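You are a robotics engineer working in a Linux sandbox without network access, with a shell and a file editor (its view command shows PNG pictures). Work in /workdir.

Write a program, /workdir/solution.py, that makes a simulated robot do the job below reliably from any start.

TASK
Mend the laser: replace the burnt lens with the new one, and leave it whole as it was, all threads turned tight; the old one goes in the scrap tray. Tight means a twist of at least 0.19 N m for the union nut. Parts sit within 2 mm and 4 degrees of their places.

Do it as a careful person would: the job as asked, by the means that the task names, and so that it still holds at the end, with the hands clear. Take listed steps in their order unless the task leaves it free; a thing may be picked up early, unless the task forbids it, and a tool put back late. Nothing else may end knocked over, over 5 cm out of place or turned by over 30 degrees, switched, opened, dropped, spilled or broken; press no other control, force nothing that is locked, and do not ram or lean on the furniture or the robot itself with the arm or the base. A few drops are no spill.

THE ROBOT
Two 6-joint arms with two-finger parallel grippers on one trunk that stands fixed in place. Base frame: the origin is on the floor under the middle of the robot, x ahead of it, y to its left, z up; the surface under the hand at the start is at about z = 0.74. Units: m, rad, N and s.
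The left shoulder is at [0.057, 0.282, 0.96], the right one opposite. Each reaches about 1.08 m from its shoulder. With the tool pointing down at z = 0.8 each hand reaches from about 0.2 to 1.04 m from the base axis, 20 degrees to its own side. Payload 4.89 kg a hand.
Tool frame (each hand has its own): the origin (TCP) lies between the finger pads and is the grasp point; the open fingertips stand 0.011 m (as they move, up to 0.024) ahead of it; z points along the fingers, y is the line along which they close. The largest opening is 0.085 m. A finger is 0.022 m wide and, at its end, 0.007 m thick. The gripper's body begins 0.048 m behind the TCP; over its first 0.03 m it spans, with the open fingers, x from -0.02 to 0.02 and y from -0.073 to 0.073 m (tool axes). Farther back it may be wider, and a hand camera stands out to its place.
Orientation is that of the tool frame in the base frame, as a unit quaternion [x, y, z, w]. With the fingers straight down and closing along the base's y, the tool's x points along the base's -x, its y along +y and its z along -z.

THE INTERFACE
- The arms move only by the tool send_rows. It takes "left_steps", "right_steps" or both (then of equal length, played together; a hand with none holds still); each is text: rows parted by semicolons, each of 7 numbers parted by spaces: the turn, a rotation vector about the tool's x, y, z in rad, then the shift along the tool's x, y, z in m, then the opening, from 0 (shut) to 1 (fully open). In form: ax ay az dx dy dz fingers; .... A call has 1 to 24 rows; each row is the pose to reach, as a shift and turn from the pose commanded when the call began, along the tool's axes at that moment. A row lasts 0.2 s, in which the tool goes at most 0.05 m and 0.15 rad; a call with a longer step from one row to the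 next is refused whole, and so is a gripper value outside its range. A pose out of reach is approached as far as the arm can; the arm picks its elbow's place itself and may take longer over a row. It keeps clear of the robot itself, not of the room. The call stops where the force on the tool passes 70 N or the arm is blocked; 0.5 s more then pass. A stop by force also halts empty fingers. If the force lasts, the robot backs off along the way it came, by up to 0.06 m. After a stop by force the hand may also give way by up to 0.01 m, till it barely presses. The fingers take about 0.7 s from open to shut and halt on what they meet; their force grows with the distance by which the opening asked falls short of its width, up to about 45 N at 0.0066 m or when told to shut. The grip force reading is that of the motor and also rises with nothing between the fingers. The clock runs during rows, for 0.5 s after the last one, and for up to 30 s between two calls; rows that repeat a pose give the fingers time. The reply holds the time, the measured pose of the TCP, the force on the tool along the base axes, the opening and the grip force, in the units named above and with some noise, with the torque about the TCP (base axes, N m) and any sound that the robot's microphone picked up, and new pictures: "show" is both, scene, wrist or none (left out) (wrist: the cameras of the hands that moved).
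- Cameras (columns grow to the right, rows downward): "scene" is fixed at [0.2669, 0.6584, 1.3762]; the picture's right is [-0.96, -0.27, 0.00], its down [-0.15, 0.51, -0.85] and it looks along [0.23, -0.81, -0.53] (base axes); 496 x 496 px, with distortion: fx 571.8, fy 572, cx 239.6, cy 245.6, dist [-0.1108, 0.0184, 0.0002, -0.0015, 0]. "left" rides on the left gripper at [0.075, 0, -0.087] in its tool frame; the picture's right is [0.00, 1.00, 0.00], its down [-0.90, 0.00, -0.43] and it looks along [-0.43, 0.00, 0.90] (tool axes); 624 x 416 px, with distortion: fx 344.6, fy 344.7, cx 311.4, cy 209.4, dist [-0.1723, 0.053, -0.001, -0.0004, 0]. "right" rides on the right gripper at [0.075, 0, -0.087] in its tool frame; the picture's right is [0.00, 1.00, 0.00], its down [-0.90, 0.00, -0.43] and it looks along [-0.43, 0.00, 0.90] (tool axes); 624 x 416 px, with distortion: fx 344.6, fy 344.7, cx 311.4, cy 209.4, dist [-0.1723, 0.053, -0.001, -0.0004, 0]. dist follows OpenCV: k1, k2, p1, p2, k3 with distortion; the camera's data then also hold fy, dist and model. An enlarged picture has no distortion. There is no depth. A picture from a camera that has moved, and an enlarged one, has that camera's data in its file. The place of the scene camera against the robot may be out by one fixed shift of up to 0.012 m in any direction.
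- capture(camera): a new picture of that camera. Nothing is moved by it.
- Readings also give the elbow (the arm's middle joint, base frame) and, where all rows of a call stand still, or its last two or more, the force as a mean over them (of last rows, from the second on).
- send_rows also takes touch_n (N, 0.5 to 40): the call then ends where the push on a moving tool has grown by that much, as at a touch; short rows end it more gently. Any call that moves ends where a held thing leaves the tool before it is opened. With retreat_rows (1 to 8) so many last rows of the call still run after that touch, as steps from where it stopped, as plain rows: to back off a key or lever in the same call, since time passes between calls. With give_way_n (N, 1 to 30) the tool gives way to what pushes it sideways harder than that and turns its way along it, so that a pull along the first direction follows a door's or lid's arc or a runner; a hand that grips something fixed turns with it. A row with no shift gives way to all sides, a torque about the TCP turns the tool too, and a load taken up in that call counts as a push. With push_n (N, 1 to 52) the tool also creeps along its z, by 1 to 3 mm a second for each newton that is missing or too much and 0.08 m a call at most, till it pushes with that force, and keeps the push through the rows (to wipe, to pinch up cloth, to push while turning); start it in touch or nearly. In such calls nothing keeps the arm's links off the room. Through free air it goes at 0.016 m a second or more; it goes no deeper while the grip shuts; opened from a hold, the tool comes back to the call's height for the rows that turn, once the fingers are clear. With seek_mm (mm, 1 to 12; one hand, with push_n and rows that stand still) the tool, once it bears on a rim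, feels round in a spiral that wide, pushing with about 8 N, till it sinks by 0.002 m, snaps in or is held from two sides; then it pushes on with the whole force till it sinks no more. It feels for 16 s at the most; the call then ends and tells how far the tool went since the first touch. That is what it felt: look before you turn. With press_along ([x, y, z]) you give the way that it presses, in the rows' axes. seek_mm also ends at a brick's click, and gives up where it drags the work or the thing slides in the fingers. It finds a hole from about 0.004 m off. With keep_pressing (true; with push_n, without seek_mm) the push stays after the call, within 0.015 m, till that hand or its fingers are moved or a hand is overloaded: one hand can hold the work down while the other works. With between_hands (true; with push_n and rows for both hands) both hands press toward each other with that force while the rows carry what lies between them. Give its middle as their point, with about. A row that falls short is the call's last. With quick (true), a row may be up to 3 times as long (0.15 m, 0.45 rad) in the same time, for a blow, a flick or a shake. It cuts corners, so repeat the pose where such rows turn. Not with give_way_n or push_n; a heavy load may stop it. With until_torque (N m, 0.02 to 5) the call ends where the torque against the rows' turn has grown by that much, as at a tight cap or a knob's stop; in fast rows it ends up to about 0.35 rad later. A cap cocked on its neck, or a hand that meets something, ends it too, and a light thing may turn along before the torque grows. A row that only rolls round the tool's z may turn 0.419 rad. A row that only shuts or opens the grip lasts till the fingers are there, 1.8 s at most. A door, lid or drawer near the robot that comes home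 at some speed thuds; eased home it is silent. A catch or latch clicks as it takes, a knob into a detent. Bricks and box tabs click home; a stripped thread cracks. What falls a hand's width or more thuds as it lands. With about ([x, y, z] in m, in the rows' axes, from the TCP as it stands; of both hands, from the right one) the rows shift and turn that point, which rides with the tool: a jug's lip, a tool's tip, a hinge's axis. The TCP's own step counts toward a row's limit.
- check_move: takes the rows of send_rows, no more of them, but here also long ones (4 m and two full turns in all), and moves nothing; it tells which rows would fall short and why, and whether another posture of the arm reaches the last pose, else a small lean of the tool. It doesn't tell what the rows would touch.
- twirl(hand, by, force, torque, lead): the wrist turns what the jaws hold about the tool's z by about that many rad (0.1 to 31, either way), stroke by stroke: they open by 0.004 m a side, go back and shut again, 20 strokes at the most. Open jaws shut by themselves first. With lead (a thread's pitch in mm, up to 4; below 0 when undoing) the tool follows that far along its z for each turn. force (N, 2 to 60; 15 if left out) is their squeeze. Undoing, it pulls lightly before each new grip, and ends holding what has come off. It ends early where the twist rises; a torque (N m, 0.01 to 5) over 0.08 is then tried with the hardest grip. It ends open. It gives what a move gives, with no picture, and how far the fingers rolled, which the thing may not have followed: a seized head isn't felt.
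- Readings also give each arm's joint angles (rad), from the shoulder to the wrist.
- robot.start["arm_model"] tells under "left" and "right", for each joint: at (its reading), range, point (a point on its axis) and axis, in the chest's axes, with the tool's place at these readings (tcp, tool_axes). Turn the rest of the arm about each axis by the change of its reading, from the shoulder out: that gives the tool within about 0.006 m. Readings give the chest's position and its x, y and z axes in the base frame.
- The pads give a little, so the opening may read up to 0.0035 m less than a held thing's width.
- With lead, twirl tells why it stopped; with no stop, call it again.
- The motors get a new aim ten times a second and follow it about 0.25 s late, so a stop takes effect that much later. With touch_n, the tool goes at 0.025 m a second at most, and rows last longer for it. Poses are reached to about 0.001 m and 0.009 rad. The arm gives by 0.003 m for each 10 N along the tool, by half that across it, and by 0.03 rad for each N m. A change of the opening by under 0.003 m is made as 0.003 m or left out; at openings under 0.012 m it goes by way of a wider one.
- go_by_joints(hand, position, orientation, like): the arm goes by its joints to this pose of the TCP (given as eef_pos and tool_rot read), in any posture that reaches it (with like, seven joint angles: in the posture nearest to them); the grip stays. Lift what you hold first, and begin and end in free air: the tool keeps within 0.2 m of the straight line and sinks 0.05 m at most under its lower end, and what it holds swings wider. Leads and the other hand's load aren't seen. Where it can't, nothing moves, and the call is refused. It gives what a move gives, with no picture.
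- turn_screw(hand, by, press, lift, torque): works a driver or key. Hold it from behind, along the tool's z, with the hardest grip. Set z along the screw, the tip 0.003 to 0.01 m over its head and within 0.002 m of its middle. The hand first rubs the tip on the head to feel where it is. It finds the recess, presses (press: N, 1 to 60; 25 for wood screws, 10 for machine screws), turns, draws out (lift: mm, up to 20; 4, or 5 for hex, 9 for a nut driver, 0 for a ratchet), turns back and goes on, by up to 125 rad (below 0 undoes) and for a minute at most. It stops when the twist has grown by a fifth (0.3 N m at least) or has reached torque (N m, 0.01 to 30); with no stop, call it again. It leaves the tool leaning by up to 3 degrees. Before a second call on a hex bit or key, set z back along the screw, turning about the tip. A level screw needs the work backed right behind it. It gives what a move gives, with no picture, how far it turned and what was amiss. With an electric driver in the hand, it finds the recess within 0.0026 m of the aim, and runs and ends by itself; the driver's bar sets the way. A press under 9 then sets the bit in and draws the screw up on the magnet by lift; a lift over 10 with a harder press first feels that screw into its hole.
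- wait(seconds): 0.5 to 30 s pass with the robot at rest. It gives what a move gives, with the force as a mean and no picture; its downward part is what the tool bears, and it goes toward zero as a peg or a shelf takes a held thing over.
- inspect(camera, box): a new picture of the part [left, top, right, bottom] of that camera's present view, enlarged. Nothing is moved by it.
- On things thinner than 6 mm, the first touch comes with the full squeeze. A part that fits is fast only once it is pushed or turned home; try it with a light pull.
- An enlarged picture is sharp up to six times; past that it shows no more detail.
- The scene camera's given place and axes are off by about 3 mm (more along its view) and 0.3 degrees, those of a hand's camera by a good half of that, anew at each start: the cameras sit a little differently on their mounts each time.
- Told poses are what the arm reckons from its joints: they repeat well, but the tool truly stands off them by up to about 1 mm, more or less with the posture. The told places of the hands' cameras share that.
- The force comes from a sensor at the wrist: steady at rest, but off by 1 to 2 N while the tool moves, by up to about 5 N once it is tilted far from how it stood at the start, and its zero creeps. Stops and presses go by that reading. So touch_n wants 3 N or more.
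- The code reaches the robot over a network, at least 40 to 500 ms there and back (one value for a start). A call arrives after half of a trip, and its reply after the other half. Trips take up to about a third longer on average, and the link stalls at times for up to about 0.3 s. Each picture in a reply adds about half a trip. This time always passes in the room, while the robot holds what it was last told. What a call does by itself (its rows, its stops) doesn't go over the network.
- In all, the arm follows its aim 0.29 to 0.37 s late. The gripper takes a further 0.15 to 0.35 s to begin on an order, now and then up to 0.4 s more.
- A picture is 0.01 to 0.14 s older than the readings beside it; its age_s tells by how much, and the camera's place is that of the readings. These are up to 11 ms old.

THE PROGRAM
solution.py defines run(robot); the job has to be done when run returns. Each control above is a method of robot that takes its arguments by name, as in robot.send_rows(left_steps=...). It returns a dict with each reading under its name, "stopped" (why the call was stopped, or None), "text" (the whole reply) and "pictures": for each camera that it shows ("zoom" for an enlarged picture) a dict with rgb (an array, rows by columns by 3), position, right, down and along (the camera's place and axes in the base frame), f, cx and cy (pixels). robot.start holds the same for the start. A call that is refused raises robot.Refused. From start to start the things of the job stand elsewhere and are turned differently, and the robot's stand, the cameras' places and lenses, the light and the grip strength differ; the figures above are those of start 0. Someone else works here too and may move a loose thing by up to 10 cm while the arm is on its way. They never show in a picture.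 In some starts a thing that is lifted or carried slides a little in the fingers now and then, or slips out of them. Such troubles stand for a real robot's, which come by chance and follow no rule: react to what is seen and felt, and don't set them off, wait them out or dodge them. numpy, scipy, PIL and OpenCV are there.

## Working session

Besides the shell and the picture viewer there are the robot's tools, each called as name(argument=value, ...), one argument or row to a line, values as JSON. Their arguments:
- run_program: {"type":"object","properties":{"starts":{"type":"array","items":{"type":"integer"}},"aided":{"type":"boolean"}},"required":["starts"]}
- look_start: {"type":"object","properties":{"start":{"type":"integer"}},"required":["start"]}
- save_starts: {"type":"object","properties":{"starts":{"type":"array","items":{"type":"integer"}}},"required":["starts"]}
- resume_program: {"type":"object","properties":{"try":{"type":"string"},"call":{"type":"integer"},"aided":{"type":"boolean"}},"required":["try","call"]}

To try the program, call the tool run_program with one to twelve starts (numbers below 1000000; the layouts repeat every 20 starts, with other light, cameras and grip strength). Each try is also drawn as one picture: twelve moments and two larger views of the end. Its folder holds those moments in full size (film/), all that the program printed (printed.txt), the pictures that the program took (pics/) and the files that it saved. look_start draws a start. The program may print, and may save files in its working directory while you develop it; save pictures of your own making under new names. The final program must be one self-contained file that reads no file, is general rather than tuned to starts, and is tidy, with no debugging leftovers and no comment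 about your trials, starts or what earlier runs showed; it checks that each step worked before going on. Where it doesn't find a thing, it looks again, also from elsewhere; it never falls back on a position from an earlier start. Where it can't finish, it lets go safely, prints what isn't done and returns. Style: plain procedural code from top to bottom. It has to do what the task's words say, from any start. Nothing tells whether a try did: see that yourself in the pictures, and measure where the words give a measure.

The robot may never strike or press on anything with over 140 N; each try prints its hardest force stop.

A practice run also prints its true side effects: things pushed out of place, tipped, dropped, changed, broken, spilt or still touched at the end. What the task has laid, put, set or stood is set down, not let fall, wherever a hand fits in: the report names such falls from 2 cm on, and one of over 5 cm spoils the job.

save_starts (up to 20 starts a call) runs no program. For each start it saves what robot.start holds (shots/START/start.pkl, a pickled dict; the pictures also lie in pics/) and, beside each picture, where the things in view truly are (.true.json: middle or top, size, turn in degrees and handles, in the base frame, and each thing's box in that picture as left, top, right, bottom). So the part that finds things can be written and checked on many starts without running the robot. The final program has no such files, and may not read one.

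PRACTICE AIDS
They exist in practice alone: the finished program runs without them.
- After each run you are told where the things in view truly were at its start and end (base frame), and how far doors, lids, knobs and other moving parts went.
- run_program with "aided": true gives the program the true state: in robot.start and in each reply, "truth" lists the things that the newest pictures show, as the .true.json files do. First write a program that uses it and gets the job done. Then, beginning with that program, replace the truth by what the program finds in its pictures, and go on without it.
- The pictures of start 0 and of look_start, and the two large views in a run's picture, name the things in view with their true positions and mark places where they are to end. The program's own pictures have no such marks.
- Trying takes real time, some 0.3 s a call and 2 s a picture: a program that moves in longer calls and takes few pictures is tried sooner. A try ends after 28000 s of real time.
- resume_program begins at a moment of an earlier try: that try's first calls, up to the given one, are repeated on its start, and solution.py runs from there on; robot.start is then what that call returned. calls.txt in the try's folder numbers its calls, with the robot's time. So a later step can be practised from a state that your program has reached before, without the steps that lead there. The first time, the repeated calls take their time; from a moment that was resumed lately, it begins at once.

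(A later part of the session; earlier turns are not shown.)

View /workdir/sheet.png

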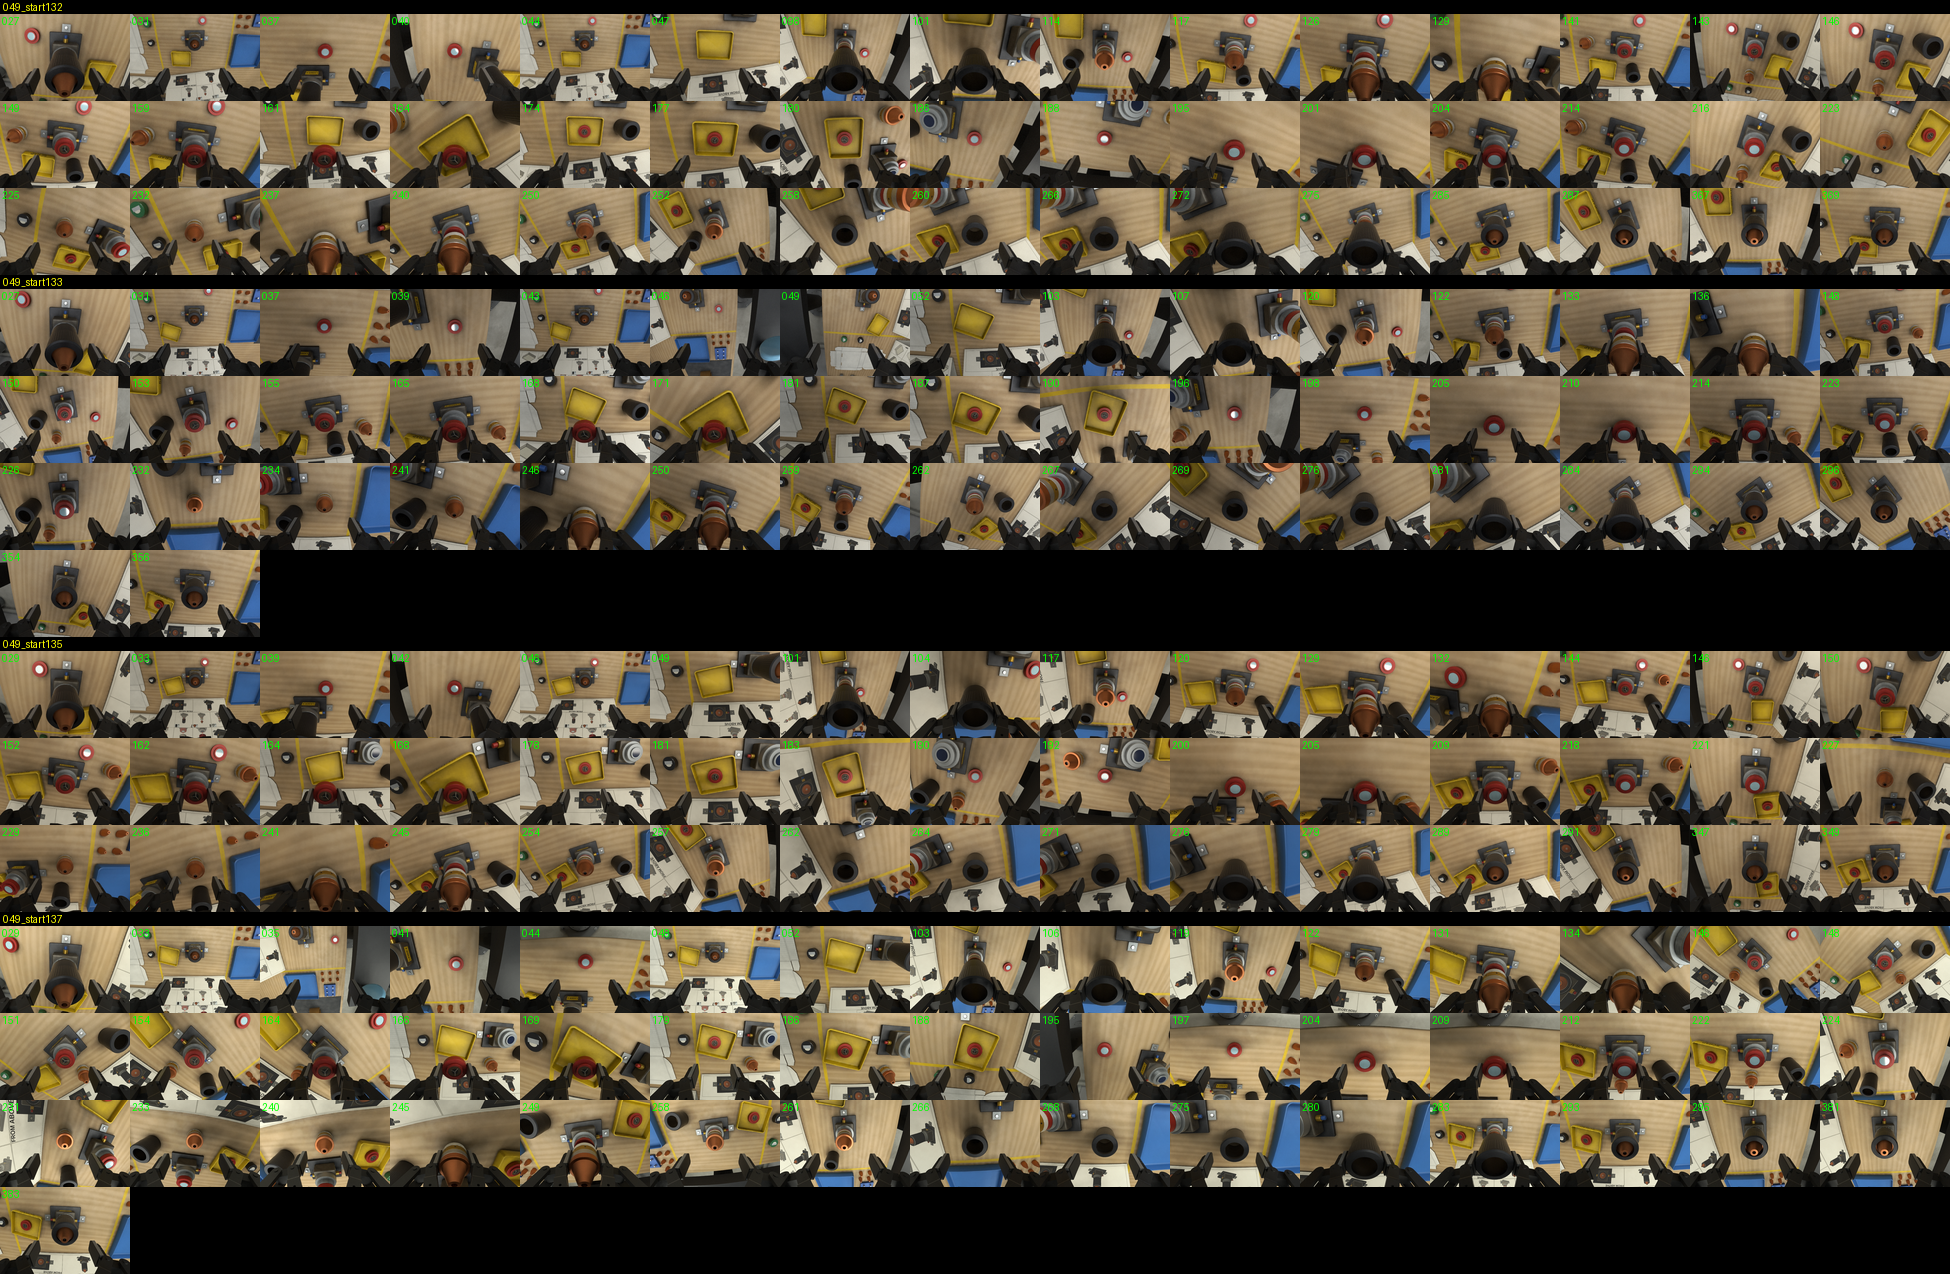

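run_program(
  starts=[140,141,142,143,144,145,146,147,148,149],
)

```text
start 140: the program ran to its end; ended at 656 s after 327 calls; force stops 0; side effects: none; picture: runs/050_start140/film.png
truly, at the start (base frame, m): new lens middle [0.573, 0.05, 0.748], turned 166.0 degrees; outer cone middle [0.48, 0.065, 0.876], turned -90.0 degrees; union nut middle [0.48, 0.065, 0.839], turned -90.0 degrees; scrap tray top [0.536, -0.076, 0.744], turned 117.0 degrees; blue tray middle [0.555, 0.408, 0.757], turned -90.0 degrees; nozzle tip middle [0.405, 0.362, 0.756], turned 90.0 degrees; nozzle tip middle [0.405, 0.312, 0.756], turned 90.0 degrees; nozzle tip middle [0.355, 0.362, 0.756], turned 90.0 degrees; black sample mount middle [0.5, -0.2, 0.75], turned -90.0 degrees; nozzle tip middle [0.355, 0.312, 0.756], turned 90.0 degrees; sample box left back ear middle [0.549, -0.289, 0.741], turned to 0.0 degrees (shut 90.0, open 0.0); green sample mount middle [0.39, -0.2, 0.75], turned -90.0 degrees; scrap tray middle [0.536, -0.076, 0.752], turned -63.0 degrees; sample box left side middle [0.453, -0.289, 0.741], turned to 0.0 degrees (shut 90.0, open 0.0); nozzle tip middle [0.305, 0.362, 0.756], turned 90.0 degrees; nozzle tip middle [0.305, 0.312, 0.756], turned 90.0 degrees
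truly, at the end (base frame, m): new lens middle [0.48, 0.065, 0.823], turned 149.0 degrees; inner cone middle [0.481, 0.065, 0.867], turned -90.0 degrees; outer cone middle [0.481, 0.065, 0.876], turned -90.0 degrees; union nut middle [0.48, 0.065, 0.839], turned 82.0 degrees; burnt lens middle [0.535, -0.08, 0.752], turned 141.0 degrees; scrap tray top [0.536, -0.076, 0.744], turned 117.0 degrees; head leaflet middle [0.73, 0.038, 0.873], turned -89.0 degrees; scrap tray middle [0.536, -0.076, 0.752], turned -63.0 degrees; nozzle tip middle [0.405, 0.312, 0.756], turned 90.0 degrees; nozzle tip middle [0.405, 0.362, 0.756], turned 90.0 degrees; black sample mount middle [0.5, -0.2, 0.75], turned -90.0 degrees; blue tray middle [0.555, 0.408, 0.757], turned -90.0 degrees; nozzle tip middle [0.355, 0.312, 0.756], turned 90.0 degrees; nozzle tip middle [0.355, 0.362, 0.756], turned 90.0 degrees; green sample mount middle [0.39, -0.2, 0.75], turned -90.0 degrees; nozzle tip middle [0.305, 0.362, 0.756], turned 90.0 degrees
truly, parts that move: sample box left back ear turns from 90 (shut) to 0 (open) degrees: 0 at the start, 0 to 0 on the way, 0 at the end; sample box left side turns from 90 (shut) to 0 (open) degrees: 0 at the start, 0 to 0 on the way, 0 at the end; sample box left lid wing turns from 90 (shut) to 0 (open) degrees: 0 at the start, 0 to 0 on the way, 0 at the end; sample box left front ear turns from 90 (shut) to 0 (open) degrees: 0 at the start, 0 to 0 on the way, 0 at the end; sample box back wall turns from 90 (shut) to 0 (open) degrees: -0 at the start, -0 to -0 on the way, -0 at the end; sample box lid turns from 90 (shut) to 0 (open) degrees: 0 at the start, 0 to 0 on the way, 0 at the end; sample box lid flap turns from 90 (shut) to 0 (open) degrees: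 0 at the start, 0 to 0 on the way, 0 at the end
The nut is on its seat and tight at 0.63 N m.
The laser is mended.

start 141: the program ran to its end; ended at 549 s after 304 calls; force stops 0; side effects: none; picture: runs/050_start141/film.png
truly, at the start (base frame, m): new lens middle [0.489, 0.155, 0.748], turned 68.0 degrees; outer cone middle [0.53, 0.015, 0.876], turned -90.0 degrees; union nut middle [0.53, 0.015, 0.839], turned -90.0 degrees; scrap tray top [0.599, -0.12, 0.744], turned 104.0 degrees; nozzle tip middle [0.455, 0.262, 0.756], turned 90.0 degrees; black sample mount middle [0.55, -0.25, 0.75], turned -90.0 degrees; nozzle tip middle [0.405, 0.262, 0.756], turned 90.0 degrees; nozzle tip middle [0.455, 0.312, 0.756], turned 90.0 degrees; sample box left back ear middle [0.599, -0.339, 0.741], turned to 0.0 degrees (shut 90.0, open 0.0); scrap tray middle [0.599, -0.12, 0.752], turned -76.0 degrees; sample box left lid wing middle [0.693, -0.348, 0.741], turned to 0.0 degrees (shut 90.0, open 0.0); nozzle tip middle [0.405, 0.312, 0.756], turned 90.0 degrees; nozzle tip middle [0.355, 0.262, 0.756], turned 90.0 degrees; sample box left side middle [0.503, -0.339, 0.741], turned to 0.0 degrees (shut 90.0, open 0.0); blue tray middle [0.605, 0.358, 0.757], turned -90.0 degrees; green sample mount middle [0.44, -0.25, 0.75], turned -90.0 degrees
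truly, at the end (base frame, m): new lens middle [0.53, 0.015, 0.823], turned 68.0 degrees; inner cone middle [0.53, 0.015, 0.867], turned -90.0 degrees; outer cone middle [0.53, 0.015, 0.876], turned -90.0 degrees; union nut middle [0.53, 0.015, 0.839], turned 88.0 degrees; burnt lens middle [0.599, -0.121, 0.752], turned -116.0 degrees; scrap tray top [0.599, -0.12, 0.744], turned 104.0 degrees; scrap tray middle [0.599, -0.12, 0.752], turned -76.0 degrees; head leaflet middle [0.815, 0.005, 0.873], turned -100.0 degrees; nozzle tip middle [0.455, 0.262, 0.756], turned 90.0 degrees; black sample mount middle [0.55, -0.25, 0.75], turned -90.0 degrees; nozzle tip middle [0.405, 0.262, 0.756], turned 90.0 degrees; green sample mount middle [0.44, -0.25, 0.75], turned -90.0 degrees; nozzle tip middle [0.455, 0.312, 0.756], turned 90.0 degrees; nozzle tip middle [0.405, 0.312, 0.756], turned 90.0 degrees; blue tray middle [0.605, 0.358, 0.757], turned -90.0 degrees
truly, parts that move: sample box left back ear turns from 90 (shut) to 0 (open) degrees: 0 at the start, 0 to 0 on the way, 0 at the end; sample box left lid wing turns from 90 (shut) to 0 (open) degrees: 0 at the start, 0 to 0 on the way, 0 at the end; sample box left side turns from 90 (shut) to 0 (open) degrees: 0 at the start, 0 to 0 on the way, 0 at the end; sample box back wall turns from 90 (shut) to 0 (open) degrees: -0 at the start, -0 to -0 on the way, -0 at the end; sample box lid turns from 90 (shut) to 0 (open) degrees: 0 at the start, 0 to 0 on the way, 0 at the end; sample box left front ear turns from 90 (shut) to 0 (open) degrees: 0 at the start, 0 to 0 on the way, 0 at the end; sample box lid flap turns from 90 (shut) to 0 (open) degrees: 0 at the start, 0 to 0 on the way, 0 at the end
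The nut is on its seat and tight at 0.66 N m.
The laser is mended.

start 142: the program ran to its end; ended at 532 s after 304 calls; force stops 0; side effects: none; picture: runs/050_start142/film.png
truly, at the start (base frame, m): new lens middle [0.418, 0.096, 0.748], turned -71.0 degrees; outer cone middle [0.43, -0.035, 0.876], turned -90.0 degrees; union nut middle [0.43, -0.035, 0.839], turned -90.0 degrees; scrap tray top [0.5, -0.183, 0.744], turned 65.0 degrees; head leaflet middle [0.723, -0.049, 0.873], turned -96.0 degrees; sample box left lid wing middle [0.593, -0.398, 0.741], turned to 0.0 degrees (shut 90.0, open 0.0); box leaflet middle [0.819, -0.5, 0.873], turned -90.0 degrees; blue tray middle [0.505, 0.308, 0.757], turned -90.0 degrees; sample box left back ear middle [0.499, -0.389, 0.741], turned to 0.0 degrees (shut 90.0, open 0.0); sample box lid middle [0.591, -0.5, 0.741], turned to 0.0 degrees (shut 90.0, open 0.0); sample box lid flap middle [0.677, -0.5, 0.741], turned to 0.0 degrees (shut 90.0, open 0.0); black sample mount middle [0.45, -0.3, 0.75], turned -90.0 degrees; scrap tray middle [0.5, -0.183, 0.752], turned -115.0 degrees; nozzle tip middle [0.355, 0.212, 0.756], turned 90.0 degrees; sample box back wall middle [0.5, -0.5, 0.741], turned to -0.0 degrees (shut 90.0, open 0.0); nozzle tip middle [0.355, 0.262, 0.756], turned 90.0 degrees
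truly, at the end (base frame, m): inner cone middle [0.43, -0.035, 0.867], turned -90.0 degrees; outer cone middle [0.43, -0.035, 0.876], turned -90.0 degrees; union nut middle [0.43, -0.035, 0.839], turned 82.0 degrees; burnt lens middle [0.5, -0.182, 0.752], turned 22.0 degrees; scrap tray top [0.5, -0.183, 0.744], turned 65.0 degrees; scrap tray middle [0.5, -0.183, 0.752], turned -115.0 degrees; head leaflet middle [0.723, -0.049, 0.873], turned -96.0 degrees; nozzle tip middle [0.355, 0.212, 0.756], turned 90.0 degrees; black sample mount middle [0.45, -0.3, 0.75], turned -90.0 degrees; nozzle tip middle [0.305, 0.212, 0.756], turned 90.0 degrees; green sample mount middle [0.34, -0.3, 0.75], turned -90.0 degrees; nozzle tip middle [0.255, 0.212, 0.756], turned 90.0 degrees; nozzle tip middle [0.355, 0.262, 0.756], turned 90.0 degrees; blue tray middle [0.505, 0.308, 0.757], turned -90.0 degrees; nozzle tip middle [0.305, 0.262, 0.756], turned 90.0 degrees; nozzle tip middle [0.255, 0.262, 0.756], turned 90.0 degrees
truly, parts that move: sample box left lid wing turns from 90 (shut) to 0 (open) degrees: 0 at the start, 0 to 0 on the way, 0 at the end; sample box left back ear turns from 90 (shut) to 0 (open) degrees: 0 at the start, 0 to 0 on the way, 0 at the end; sample box lid turns from 90 (shut) to 0 (open) degrees: 0 at the start, 0 to 0 on the way, 0 at the end; sample box lid flap turns from 90 (shut) to 0 (open) degrees: 0 at the start, 0 to 0 on the way, 0 at the end; sample box back wall turns from 90 (shut) to 0 (open) degrees: -0 at the start, -0 to -0 on the way, -0 at the end; sample box left side turns from 90 (shut) to 0 (open) degrees: 0 at the start, 0 to 0 on the way, 0 at the end; sample box left front ear turns from 90 (shut) to 0 (open) degrees: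 0 at the start, 0 to 0 on the way, 0 at the end
The nut is on its seat and tight at 0.46 N m.
The laser is mended.

start 143: the program ran to its end; ended at 630 s after 302 calls; force stops 0; side effects: none; picture: runs/050_start143/film.png
truly, at the start (base frame, m): new lens middle [0.638, 0.118, 0.748], turned 112.0 degrees; outer cone middle [0.53, 0.065, 0.876], turned -90.0 degrees; union nut middle [0.53, 0.065, 0.839], turned -90.0 degrees; scrap tray top [0.637, -0.054, 0.744], turned 107.0 degrees; nozzle tip middle [0.455, 0.312, 0.756], turned 90.0 degrees; nozzle tip middle [0.405, 0.312, 0.756], turned 90.0 degrees; nozzle tip middle [0.455, 0.362, 0.756], turned 90.0 degrees; nozzle tip middle [0.405, 0.362, 0.756], turned 90.0 degrees; nozzle tip middle [0.355, 0.312, 0.756], turned 90.0 degrees; black sample mount middle [0.55, -0.2, 0.75], turned -90.0 degrees; green sample mount middle [0.44, -0.2, 0.75], turned -90.0 degrees; nozzle tip middle [0.355, 0.362, 0.756], turned 90.0 degrees; blue tray middle [0.605, 0.408, 0.757], turned -90.0 degrees; sample box left side middle [0.503, -0.289, 0.741], turned to 0.0 degrees (shut 90.0, open 0.0); sample box left back ear middle [0.599, -0.289, 0.741], turned to 0.0 degrees (shut 90.0, open 0.0); sample box left front ear middle [0.406, -0.289, 0.741], turned to 0.0 degrees (shut 90.0, open 0.0)
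truly, at the end (base frame, m): new lens middle [0.529, 0.065, 0.823], turned 112.0 degrees; inner cone middle [0.53, 0.065, 0.867], turned -90.0 degrees; outer cone middle [0.53, 0.065, 0.876], turned -90.0 degrees; union nut middle [0.53, 0.065, 0.839], turned 102.0 degrees; burnt lens middle [0.637, -0.055, 0.752], turned -132.0 degrees; scrap tray top [0.637, -0.054, 0.744], turned 107.0 degrees; scrap tray middle [0.637, -0.054, 0.752], turned -73.0 degrees; head leaflet middle [0.844, 0.093, 0.873], turned -94.0 degrees; nozzle tip middle [0.455, 0.312, 0.756], turned 90.0 degrees; nozzle tip middle [0.455, 0.362, 0.756], turned 90.0 degrees; nozzle tip middle [0.405, 0.362, 0.756], turned 90.0 degrees; black sample mount middle [0.55, -0.2, 0.75], turned -90.0 degrees; nozzle tip middle [0.405, 0.312, 0.756], turned 90.0 degrees; nozzle tip middle [0.355, 0.362, 0.756], turned 90.0 degrees; green sample mount middle [0.44, -0.2, 0.75], turned -90.0 degrees; blue tray middle [0.605, 0.408, 0.757], turned -90.0 degrees
truly, parts that move: sample box left side turns from 90 (shut) to 0 (open) degrees: 0 at the start, 0 to 0 on the way, 0 at the end; sample box left back ear turns from 90 (shut) to 0 (open) degrees: 0 at the start, 0 to 0 on the way, 0 at the end; sample box left front ear turns from 90 (shut) to 0 (open) degrees: 0 at the start, 0 to 0 on the way, 0 at the end; sample box left lid wing turns from 90 (shut) to 0 (open) degrees: 0 at the start, 0 to 0 on the way, 0 at the end; sample box back wall turns from 90 (shut) to 0 (open) degrees: -0 at the start, -0 to -0 on the way, -0 at the end; sample box lid turns from 90 (shut) to 0 (open) degrees: 0 at the start, 0 to 0 on the way, 0 at the end
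The nut is on its seat and tight at 0.48 N m.
The laser is mended.

start 144: the program ran to its end; ended at 521 s after 304 calls; force stops 0; side effects: none; picture: runs/050_start144/film.png
truly, at the start (base frame, m): new lens middle [0.414, 0.016, 0.748], turned 164.0 degrees; outer cone middle [0.48, -0.085, 0.876], turned -90.0 degrees; union nut middle [0.48, -0.085, 0.839], turned -90.0 degrees; scrap tray top [0.612, -0.166, 0.744], turned 62.0 degrees; black sample mount middle [0.5, -0.35, 0.75], turned -90.0 degrees; sample box left back ear middle [0.549, -0.439, 0.741], turned to 0.0 degrees (shut 90.0, open 0.0); sample box left lid wing middle [0.643, -0.448, 0.741], turned to 0.0 degrees (shut 90.0, open 0.0); scrap tray middle [0.612, -0.166, 0.752], turned -118.0 degrees; sample box left side middle [0.453, -0.439, 0.741], turned to 0.0 degrees (shut 90.0, open 0.0); nozzle tip middle [0.405, 0.162, 0.756], turned 90.0 degrees; head leaflet middle [0.804, -0.106, 0.873], turned -92.0 degrees; green sample mount middle [0.39, -0.35, 0.75], turned -90.0 degrees; nozzle tip middle [0.355, 0.162, 0.756], turned 90.0 degrees; nozzle tip middle [0.405, 0.212, 0.756], turned 90.0 degrees; sample box lid middle [0.641, -0.55, 0.741], turned to 0.0 degrees (shut 90.0, open 0.0); sample box back wall middle [0.55, -0.55, 0.741], turned to -0.0 degrees (shut 90.0, open 0.0)
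truly, at the end (base frame, m): new lens middle [0.48, -0.085, 0.823], turned 164.0 degrees; inner cone middle [0.48, -0.084, 0.867], turned -90.0 degrees; outer cone middle [0.48, -0.084, 0.876], turned -90.0 degrees; union nut middle [0.48, -0.085, 0.839], turned 88.0 degrees; burnt lens middle [0.611, -0.165, 0.752], turned -98.0 degrees; scrap tray top [0.612, -0.165, 0.744], turned 62.0 degrees; scrap tray middle [0.612, -0.165, 0.752], turned -118.0 degrees; head leaflet middle [0.804, -0.106, 0.873], turned -92.0 degrees; nozzle tip middle [0.405, 0.162, 0.756], turned 90.0 degrees; black sample mount middle [0.5, -0.35, 0.75], turned -90.0 degrees; nozzle tip middle [0.355, 0.162, 0.756], turned 90.0 degrees; green sample mount middle [0.39, -0.35, 0.75], turned -90.0 degrees; nozzle tip middle [0.305, 0.162, 0.756], turned 90.0 degrees; nozzle tip middle [0.405, 0.212, 0.756], turned 90.0 degrees; nozzle tip middle [0.355, 0.212, 0.756], turned 90.0 degrees; nozzle tip middle [0.305, 0.212, 0.756], turned 90.0 degrees
truly, parts that move: sample box left back ear turns from 90 (shut) to 0 (open) degrees: 0 at the start, 0 to 0 on the way, 0 at the end; sample box left lid wing turns from 90 (shut) to 0 (open) degrees: 0 at the start, 0 to 0 on the way, 0 at the end; sample box left side turns from 90 (shut) to 0 (open) degrees: 0 at the start, 0 to 0 on the way, 0 at the end; sample box lid turns from 90 (shut) to 0 (open) degrees: 0 at the start, 0 to 0 on the way, 0 at the end; sample box back wall turns from 90 (shut) to 0 (open) degrees: -0 at the start, -0 to -0 on the way, -0 at the end; sample box left front ear turns from 90 (shut) to 0 (open) degrees: 0 at the start, 0 to 0 on the way, 0 at the end; sample box lid flap turns from 90 (shut) to 0 (open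) degrees: 0 at the start, 0 to 0 on the way, 0 at the end; sample box front wall turns from 90 (shut) to 0 (open) degrees: -0 at the start, -0 to -0 on the way, -0 at the end
The nut is on its seat and tight at 0.43 N m.
The laser is mended.

start 145: the program ran to its end; ended at 637 s after 308 calls; force stops 0; side effects: none; picture: runs/050_start145/film.png
truly, at the start (base frame, m): new lens middle [0.342, -0.055, 0.748], turned -134.0 degrees; outer cone middle [0.43, 0.065, 0.876], turned -90.0 degrees; union nut middle [0.43, 0.065, 0.839], turned -90.0 degrees; scrap tray top [0.502, -0.073, 0.744], turned 81.0 degrees; box leaflet middle [0.819, -0.4, 0.873], turned -90.0 degrees; sample box left lid wing middle [0.593, -0.298, 0.741], turned to 0.0 degrees (shut 90.0, open 0.0); sample box lid flap middle [0.677, -0.4, 0.741], turned to 0.0 degrees (shut 90.0, open 0.0); blue tray middle [0.505, 0.408, 0.757], turned -90.0 degrees; sample box lid middle [0.591, -0.4, 0.741], turned to 0.0 degrees (shut 90.0, open 0.0); sample box left back ear middle [0.499, -0.289, 0.741], turned to 0.0 degrees (shut 90.0, open 0.0); sample box back wall middle [0.5, -0.4, 0.741], turned to -0.0 degrees (shut 90.0, open 0.0); nozzle tip middle [0.355, 0.362, 0.756], turned 90.0 degrees; nozzle tip middle [0.355, 0.312, 0.756], turned 90.0 degrees; black sample mount middle [0.45, -0.2, 0.75], turned -90.0 degrees; sample box right lid wing middle [0.593, -0.501, 0.741], turned to 0.0 degrees (shut 90.0, open 0.0); head leaflet middle [0.704, 0.058, 0.873], turned -98.0 degrees
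truly, at the end (base frame, m): inner cone middle [0.43, 0.064, 0.867], turned -90.0 degrees; outer cone middle [0.43, 0.064, 0.876], turned -90.0 degrees; union nut middle [0.43, 0.065, 0.839], turned 85.0 degrees; burnt lens middle [0.502, -0.073, 0.752], turned -81.0 degrees; scrap tray top [0.502, -0.073, 0.744], turned 81.0 degrees; scrap tray middle [0.502, -0.073, 0.752], turned -99.0 degrees; head leaflet middle [0.704, 0.058, 0.873], turned -98.0 degrees; nozzle tip middle [0.355, 0.312, 0.756], turned 90.0 degrees; blue tray middle [0.505, 0.408, 0.757], turned -90.0 degrees; black sample mount middle [0.45, -0.2, 0.75], turned -90.0 degrees; nozzle tip middle [0.305, 0.312, 0.756], turned 90.0 degrees; nozzle tip middle [0.355, 0.362, 0.756], turned 90.0 degrees; green sample mount middle [0.34, -0.2, 0.75], turned -90.0 degrees; nozzle tip middle [0.305, 0.362, 0.756], turned 90.0 degrees; nozzle tip middle [0.255, 0.312, 0.756], turned 90.0 degrees; nozzle tip middle [0.255, 0.362, 0.756], turned 90.0 degrees
truly, parts that move: sample box left lid wing turns from 90 (shut) to 0 (open) degrees: 0 at the start, 0 to 0 on the way, 0 at the end; sample box lid flap turns from 90 (shut) to 0 (open) degrees: 0 at the start, 0 to 0 on the way, 0 at the end; sample box lid turns from 90 (shut) to 0 (open) degrees: 0 at the start, 0 to 0 on the way, 0 at the end; sample box left back ear turns from 90 (shut) to 0 (open) degrees: 0 at the start, 0 to 0 on the way, 0 at the end; sample box back wall turns from 90 (shut) to 0 (open) degrees: -0 at the start, -0 to -0 on the way, -0 at the end; sample box right lid wing turns from 90 (shut) to 0 (open) degrees: 0 at the start, 0 to 0 on the way, 0 at the end; sample box left side turns from 90 (shut) to 0 (open)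 degrees: 0 at the start, 0 to 0 on the way, 0 at the end; sample box left front ear turns from 90 (shut) to 0 (open) degrees: 0 at the start, 0 to 0 on the way, 0 at the end
The nut is on its seat and tight at 0.66 N m.
The laser is mended.

start 146: the program ran to its end; ended at 819 s after 461 calls; force stops 0; side effects: none; picture: runs/050_start146/film.png
truly, at the start (base frame, m): new lens middle [0.639, 0.133, 0.748], turned -102.0 degrees; outer cone middle [0.53, 0.065, 0.876], turned -90.0 degrees; union nut middle [0.53, 0.065, 0.839], turned -90.0 degrees; scrap tray top [0.51, -0.074, 0.744], turned 80.0 degrees; blue tray middle [0.605, 0.408, 0.757], turned -90.0 degrees; nozzle tip middle [0.455, 0.362, 0.756], turned 90.0 degrees; nozzle tip middle [0.455, 0.312, 0.756], turned 90.0 degrees; scrap tray middle [0.51, -0.074, 0.752], turned -100.0 degrees; black sample mount middle [0.55, -0.2, 0.75], turned -90.0 degrees; green sample mount middle [0.44, -0.2, 0.75], turned -90.0 degrees; nozzle tip middle [0.405, 0.362, 0.756], turned 90.0 degrees; nozzle tip middle [0.405, 0.312, 0.756], turned 90.0 degrees; sample box left side middle [0.503, -0.289, 0.741], turned to 0.0 degrees (shut 90.0, open 0.0); sample box left back ear middle [0.599, -0.289, 0.741], turned to 0.0 degrees (shut 90.0, open 0.0); nozzle tip middle [0.355, 0.362, 0.756], turned 90.0 degrees; nozzle tip middle [0.355, 0.312, 0.756], turned 90.0 degrees
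truly, at the end (base frame, m): new lens middle [0.53, 0.065, 0.823], turned -104.0 degrees; inner cone middle [0.531, 0.065, 0.867], turned -70.0 degrees; outer cone middle [0.531, 0.065, 0.876], turned -77.0 degrees; union nut middle [0.53, 0.065, 0.839], turned 82.0 degrees; burnt lens middle [0.511, -0.074, 0.752], turned -102.0 degrees; scrap tray top [0.51, -0.074, 0.744], turned 80.0 degrees; scrap tray middle [0.51, -0.074, 0.752], turned -100.0 degrees; head leaflet middle [0.85, 0.054, 0.873], turned -75.0 degrees; nozzle tip middle [0.455, 0.312, 0.756], turned 90.0 degrees; nozzle tip middle [0.455, 0.362, 0.756], turned 90.0 degrees; black sample mount middle [0.55, -0.2, 0.75], turned -90.0 degrees; nozzle tip middle [0.405, 0.362, 0.756], turned 90.0 degrees; nozzle tip middle [0.405, 0.312, 0.756], turned 90.0 degrees; nozzle tip middle [0.355, 0.362, 0.756], turned 90.0 degrees; green sample mount middle [0.44, -0.2, 0.75], turned -90.0 degrees; blue tray middle [0.605, 0.408, 0.757], turned -90.0 degrees
truly, parts that move: sample box left side turns from 90 (shut) to 0 (open) degrees: 0 at the start, 0 to 0 on the way, 0 at the end; sample box left back ear turns from 90 (shut) to 0 (open) degrees: 0 at the start, 0 to 0 on the way, 0 at the end; sample box left front ear turns from 90 (shut) to 0 (open) degrees: 0 at the start, 0 to 0 on the way, 0 at the end; sample box left lid wing turns from 90 (shut) to 0 (open) degrees: 0 at the start, 0 to 0 on the way, 0 at the end; sample box back wall turns from 90 (shut) to 0 (open) degrees: -0 at the start, -0 to -0 on the way, -0 at the end; sample box front wall turns from 90 (shut) to 0 (open) degrees: -0 at the start, -0 to -0 on the way, -0 at the end; sample box lid turns from 90 (shut) to 0 (open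) degrees: 0 at the start, 0 to 0 on the way, 0 at the end
The nut is on its seat and tight at 0.51 N m.
The laser is mended.

start 147: the program ran to its end; ended at 664 s after 308 calls; force stops 0; side effects: none; picture: runs/050_start147/film.png
truly, at the start (base frame, m): new lens middle [0.809, -0.054, 0.748], turned 102.0 degrees; outer cone middle [0.78, 0.065, 0.876], turned -90.0 degrees; union nut middle [0.78, 0.065, 0.839], turned -90.0 degrees; scrap tray top [0.906, -0.086, 0.744], turned 91.0 degrees; nozzle tip middle [0.605, 0.312, 0.756], turned 90.0 degrees; nozzle tip middle [0.605, 0.362, 0.756], turned 90.0 degrees; nozzle tip middle [0.655, 0.312, 0.756], turned 90.0 degrees; nozzle tip middle [0.655, 0.362, 0.756], turned 90.0 degrees; green sample mount middle [0.69, -0.2, 0.75], turned -90.0 degrees; sample box left front ear middle [0.656, -0.289, 0.741], turned to 0.0 degrees (shut 90.0, open 0.0); nozzle tip middle [0.705, 0.312, 0.756], turned 90.0 degrees; nozzle tip middle [0.705, 0.362, 0.756], turned 90.0 degrees
truly, at the end (base frame, m): new lens middle [0.78, 0.065, 0.823], turned 102.0 degrees; inner cone middle [0.78, 0.064, 0.867], turned -90.0 degrees; outer cone middle [0.78, 0.065, 0.876], turned -90.0 degrees; union nut middle [0.78, 0.065, 0.839], turned 87.0 degrees; burnt lens middle [0.905, -0.085, 0.752], turned -132.0 degrees; scrap tray top [0.906, -0.086, 0.744], turned 91.0 degrees; scrap tray middle [0.906, -0.086, 0.752], turned -89.0 degrees; nozzle tip middle [0.705, 0.312, 0.756], turned 90.0 degrees; black sample mount middle [0.8, -0.2, 0.75], turned -90.0 degrees; head leaflet middle [1.115, 0.069, 0.873], turned -84.0 degrees; nozzle tip middle [0.655, 0.312, 0.756], turned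 90.0 degrees; green sample mount middle [0.69, -0.2, 0.75], turned -90.0 degrees; nozzle tip middle [0.605, 0.312, 0.756], turned 90.0 degrees; nozzle tip middle [0.705, 0.362, 0.756], turned 90.0 degrees; nozzle tip middle [0.655, 0.362, 0.756], turned 90.0 degrees; nozzle tip middle [0.605, 0.362, 0.756], turned 90.0 degrees
truly, parts that move: sample box left front ear turns from 90 (shut) to 0 (open) degrees: 0 at the start, 0 to 0 on the way, 0 at the end; sample box left side turns from 90 (shut) to 0 (open) degrees: 0 at the start, 0 to 0 on the way, 0 at the end; sample box left back ear turns from 90 (shut) to 0 (open) degrees: 0 at the start, 0 to 0 on the way, 0 at the end; sample box left lid wing turns from 90 (shut) to 0 (open) degrees: 0 at the start, 0 to 0 on the way, 0 at the end; sample box back wall turns from 90 (shut) to 0 (open) degrees: -0 at the start, -0 to -0 on the way, -0 at the end; sample box lid turns from 90 (shut) to 0 (open) degrees: 0 at the start, 0 to 0 on the way, 0 at the end; sample box lid flap turns from 90 (shut) to 0 (open) degrees: 0 at the start, 0 to 0 on the way, 0 at the end; sample box front wall turns from 90 (shut) to 0 (open) degrees: -0 at the start, -0 to -0 on the way, -0 at the end
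The nut is on its seat and tight at 0.47 N m.
The laser is mended.

start 148: the program ran to its end; ended at 523 s after 310 calls; force stops 0; side effects: none; picture: runs/050_start148/film.png
truly, at the start (base frame, m): new lens middle [0.464, 0.175, 0.748], turned 11.0 degrees; outer cone middle [0.43, 0.015, 0.876], turned -90.0 degrees; union nut middle [0.43, 0.015, 0.839], turned -90.0 degrees; scrap tray top [0.534, -0.134, 0.744], turned 65.0 degrees; scrap tray middle [0.534, -0.134, 0.752], turned -115.0 degrees; black sample mount middle [0.45, -0.25, 0.75], turned -90.0 degrees; sample box left lid wing middle [0.593, -0.348, 0.741], turned to 0.0 degrees (shut 90.0, open 0.0); sample box left back ear middle [0.499, -0.339, 0.741], turned to 0.0 degrees (shut 90.0, open 0.0); blue tray middle [0.505, 0.358, 0.757], turned -90.0 degrees; head leaflet middle [0.75, 0.024, 0.873], turned -95.0 degrees; sample box left side middle [0.403, -0.339, 0.741], turned to 0.0 degrees (shut 90.0, open 0.0); nozzle tip middle [0.355, 0.312, 0.756], turned 90.0 degrees; nozzle tip middle [0.355, 0.262, 0.756], turned 90.0 degrees; green sample mount middle [0.34, -0.25, 0.75], turned -90.0 degrees; sample box lid middle [0.591, -0.45, 0.741], turned to 0.0 degrees (shut 90.0, open 0.0); sample box back wall middle [0.5, -0.45, 0.741], turned to -0.0 degrees (shut 90.0, open 0.0)
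truly, at the end (base frame, m): new lens middle [0.43, 0.015, 0.823], turned 11.0 degrees; inner cone middle [0.429, 0.015, 0.867], turned -125.0 degrees; outer cone middle [0.429, 0.015, 0.876], turned -125.0 degrees; union nut middle [0.43, 0.015, 0.839], turned 88.0 degrees; burnt lens middle [0.534, -0.133, 0.752], turned 56.0 degrees; scrap tray top [0.534, -0.134, 0.744], turned 65.0 degrees; scrap tray middle [0.534, -0.134, 0.752], turned -115.0 degrees; head leaflet middle [0.75, 0.024, 0.873], turned -95.0 degrees; nozzle tip middle [0.355, 0.262, 0.756], turned 90.0 degrees; black sample mount middle [0.45, -0.25, 0.75], turned -90.0 degrees; nozzle tip middle [0.305, 0.262, 0.756], turned 90.0 degrees; green sample mount middle [0.34, -0.25, 0.75], turned -90.0 degrees; nozzle tip middle [0.255, 0.262, 0.756], turned 90.0 degrees; nozzle tip middle [0.355, 0.312, 0.756], turned 90.0 degrees; blue tray middle [0.505, 0.358, 0.757], turned -90.0 degrees; nozzle tip middle [0.305, 0.312, 0.756], turned 90.0 degrees
truly, parts that move: sample box left lid wing turns from 90 (shut) to 0 (open) degrees: 0 at the start, 0 to 0 on the way, 0 at the end; sample box left back ear turns from 90 (shut) to 0 (open) degrees: 0 at the start, 0 to 0 on the way, 0 at the end; sample box left side turns from 90 (shut) to 0 (open) degrees: 0 at the start, 0 to 0 on the way, 0 at the end; sample box lid turns from 90 (shut) to 0 (open) degrees: 0 at the start, 0 to 0 on the way, 0 at the end; sample box back wall turns from 90 (shut) to 0 (open) degrees: -0 at the start, -0 to -0 on the way, -0 at the end; sample box left front ear turns from 90 (shut) to 0 (open) degrees: 0 at the start, 0 to 0 on the way, 0 at the end; sample box lid flap turns from 90 (shut) to 0 (open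) degrees: 0 at the start, 0 to 0 on the way, 0 at the end
The nut is on its seat and tight at 0.41 N m.
The laser is mended.

start 149: the program ran to its end; ended at 605 s after 305 calls; force stops 0; side effects: none; picture: runs/050_start149/film.png
truly, at the start (base frame, m): new lens middle [0.354, 0.062, 0.748], turned -9.0 degrees; outer cone middle [0.48, 0.065, 0.876], turned -90.0 degrees; union nut middle [0.48, 0.065, 0.839], turned -90.0 degrees; scrap tray top [0.553, -0.07, 0.744], turned 73.0 degrees; black sample mount middle [0.5, -0.2, 0.75], turned -90.0 degrees; scrap tray middle [0.553, -0.07, 0.752], turned -107.0 degrees; green sample mount middle [0.39, -0.2, 0.75], turned -90.0 degrees; sample box left back ear middle [0.549, -0.289, 0.741], turned to 0.0 degrees (shut 90.0, open 0.0); sample box left side middle [0.453, -0.289, 0.741], turned to 0.0 degrees (shut 90.0, open 0.0); sample box left lid wing middle [0.643, -0.298, 0.741], turned to 0.0 degrees (shut 90.0, open 0.0); head leaflet middle [0.8, 0.082, 0.873], turned -85.0 degrees; blue tray middle [0.555, 0.408, 0.757], turned -90.0 degrees; nozzle tip middle [0.405, 0.312, 0.756], turned 90.0 degrees; sample box left front ear middle [0.356, -0.289, 0.741], turned to 0.0 degrees (shut 90.0, open 0.0); nozzle tip middle [0.405, 0.362, 0.756], turned 90.0 degrees; sample box back wall middle [0.55, -0.4, 0.741], turned to -0.0 degrees (shut 90.0, open 0.0)
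truly, at the end (base frame, m): inner cone middle [0.48, 0.065, 0.867], turned -94.0 degrees; outer cone middle [0.48, 0.066, 0.876], turned -89.0 degrees; union nut middle [0.48, 0.065, 0.839], turned 85.0 degrees; burnt lens middle [0.553, -0.07, 0.752], turned -73.0 degrees; scrap tray top [0.553, -0.07, 0.744], turned 73.0 degrees; scrap tray middle [0.553, -0.07, 0.752], turned -107.0 degrees; head leaflet middle [0.8, 0.082, 0.873], turned -85.0 degrees; nozzle tip middle [0.405, 0.312, 0.756], turned 90.0 degrees; black sample mount middle [0.5, -0.2, 0.75], turned -90.0 degrees; nozzle tip middle [0.355, 0.312, 0.756], turned 90.0 degrees; green sample mount middle [0.39, -0.2, 0.75], turned -90.0 degrees; nozzle tip middle [0.405, 0.362, 0.756], turned 90.0 degrees; blue tray middle [0.555, 0.408, 0.757], turned -90.0 degrees; nozzle tip middle [0.355, 0.362, 0.756], turned 90.0 degrees; nozzle tip middle [0.305, 0.312, 0.756], turned 90.0 degrees; nozzle tip middle [0.305, 0.362, 0.756], turned 90.0 degrees
truly, parts that move: sample box left back ear turns from 90 (shut) to 0 (open) degrees: 0 at the start, 0 to 0 on the way, 0 at the end; sample box left side turns from 90 (shut) to 0 (open) degrees: 0 at the start, 0 to 0 on the way, 0 at the end; sample box left lid wing turns from 90 (shut) to 0 (open) degrees: 0 at the start, 0 to 0 on the way, 0 at the end; sample box left front ear turns from 90 (shut) to 0 (open) degrees: 0 at the start, 0 to 0 on the way, 0 at the end; sample box back wall turns from 90 (shut) to 0 (open) degrees: -0 at the start, -0 to -0 on the way, -0 at the end; sample box lid turns from 90 (shut) to 0 (open) degrees: 0 at the start, 0 to 0 on the way, 0 at the end
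The nut is on its seat and tight at 0.44 N m.
The laser is mended.
```

```bash
cd /workdir && cmp solution.py v/main_v6i.py && echo same && cat sheet3.py && python sheet3.py 050_start142 050_start145 050_start149 && ls -la sheet.png
```

```text
same
import sys,glob,os
from PIL import Image,ImageDraw
W,H,C=130,87,15
rows=[]
for d in sys.argv[1:]:
    fs=sorted(glob.glob(f'runs/{d}/pics/*_right.png'))[7:]
    R=(len(fs)+C-1)//C
    im=Image.new('RGB',(W*C,H*R+14)); ImageDraw.Draw(im).text((3,1),d,fill=(255,255,0))
    for i,f in enumerate(fs):
        t=Image.open(f).convert('RGB').resize((W,H),Image.LANCZOS); ImageDraw.Draw(t).text((2,1),os.path.basename(f)[:3],fill=(0,255,0)); im.paste(t,(i%C*W,14+i//C*H))
    rows.append(im)
out=Image.new('RGB',(W*C,sum(r.height for r in rows))); y=0
for r in rows: out.paste(r,(0,y)); y+=r.height
out.save('sheet.png')
-rw-r--r-- 1 agent agent 2547858 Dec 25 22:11 sheet.png
```

View /workdir/sheet.png

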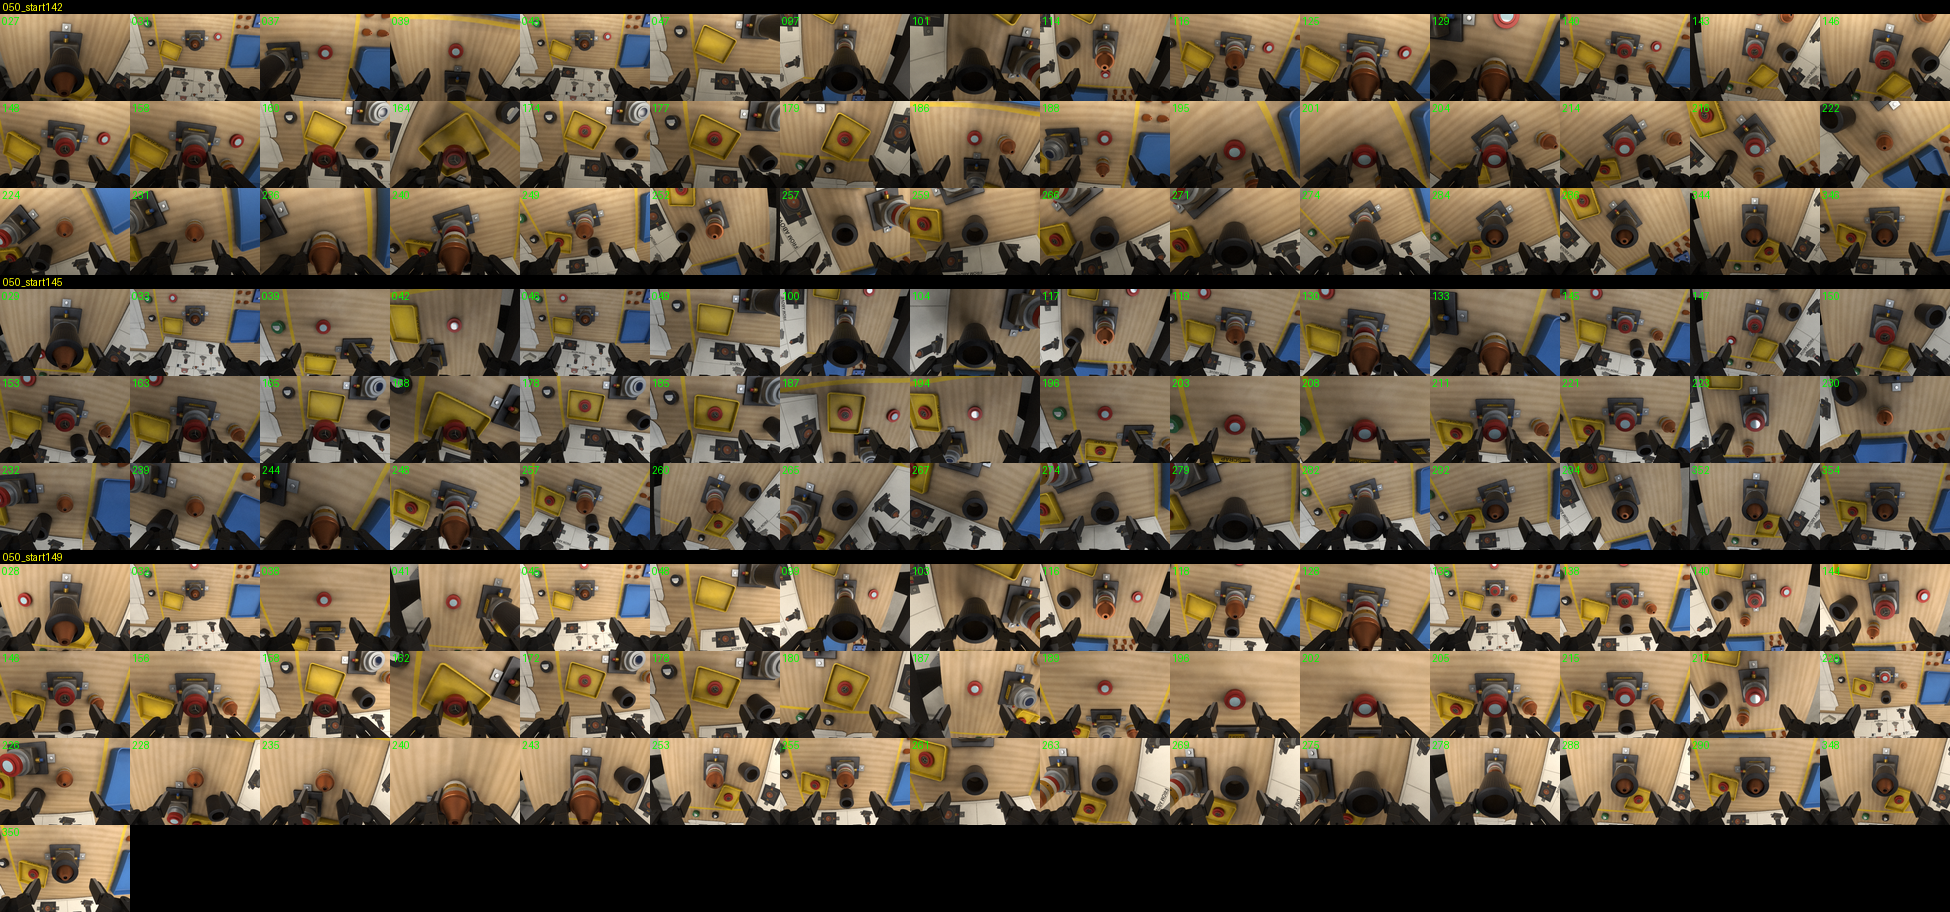

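```bash
cd /workdir && for d in runs/049_start* runs/050_start*; do echo "$d pics=$(ls $d/pics/*_right.png | wc -l) calls=$(wc -l < $d/calls.txt) :: $(tr '\n' '|' < $d/printed.txt | cut -c1-400)"; done; python sheet3.py 049_start130 049_start131 050_start146
```

```text
runs/049_start130 pics=61 calls=332 :: The nut is on its seat and tight at 0.58 N m.|The laser is mended.|
runs/049_start131 pics=64 calls=354 :: The nut is on its seat and tight at 0.46 N m.|The laser is mended.|
runs/049_start132 pics=52 calls=326 :: The nut is on its seat and tight at 0.62 N m.|The laser is mended.|
runs/049_start133 pics=54 calls=313 :: The nut is on its seat and tight at 0.44 N m.|The laser is mended.|
runs/049_start134 pics=55 calls=305 :: The nut is on its seat and tight at 0.41 N m.|The laser is mended.|
runs/049_start135 pics=52 calls=304 :: The nut is on its seat and tight at 0.44 N m.|The laser is mended.|
runs/049_start136 pics=52 calls=304 :: The nut is on its seat and tight at 0.51 N m.|The laser is mended.|
runs/049_start137 pics=53 calls=336 :: The nut is on its seat and tight at 0.50 N m.|The laser is mended.|
runs/049_start138 pics=52 calls=329 :: The nut is on its seat and tight at 0.54 N m.|The laser is mended.|
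runs/049_start139 pics=52 calls=303 :: The nut is on its seat and tight at 0.45 N m.|The laser is mended.|
runs/050_start140 pics=52 calls=327 :: The nut is on its seat and tight at 0.63 N m.|The laser is mended.|
runs/050_start141 pics=52 calls=304 :: The nut is on its seat and tight at 0.66 N m.|The laser is mended.|
runs/050_start142 pics=52 calls=304 :: The nut is on its seat and tight at 0.46 N m.|The laser is mended.|
runs/050_start143 pics=52 calls=302 :: The nut is on its seat and tight at 0.48 N m.|The laser is mended.|
runs/050_start144 pics=52 calls=304 :: The nut is on its seat and tight at 0.43 N m.|The laser is mended.|
runs/050_start145 pics=52 calls=308 :: The nut is on its seat and tight at 0.66 N m.|The laser is mended.|
runs/050_start146 pics=89 calls=461 :: The nut is on its seat and tight at 0.51 N m.|The laser is mended.|
runs/050_start147 pics=52 calls=308 :: The nut is on its seat and tight at 0.47 N m.|The laser is mended.|
runs/050_start148 pics=54 calls=310 :: The nut is on its seat and tight at 0.41 N m.|The laser is mended.|
runs/050_start149 pics=53 calls=305 :: The nut is on its seat and tight at 0.44 N m.|The laser is mended.|
```

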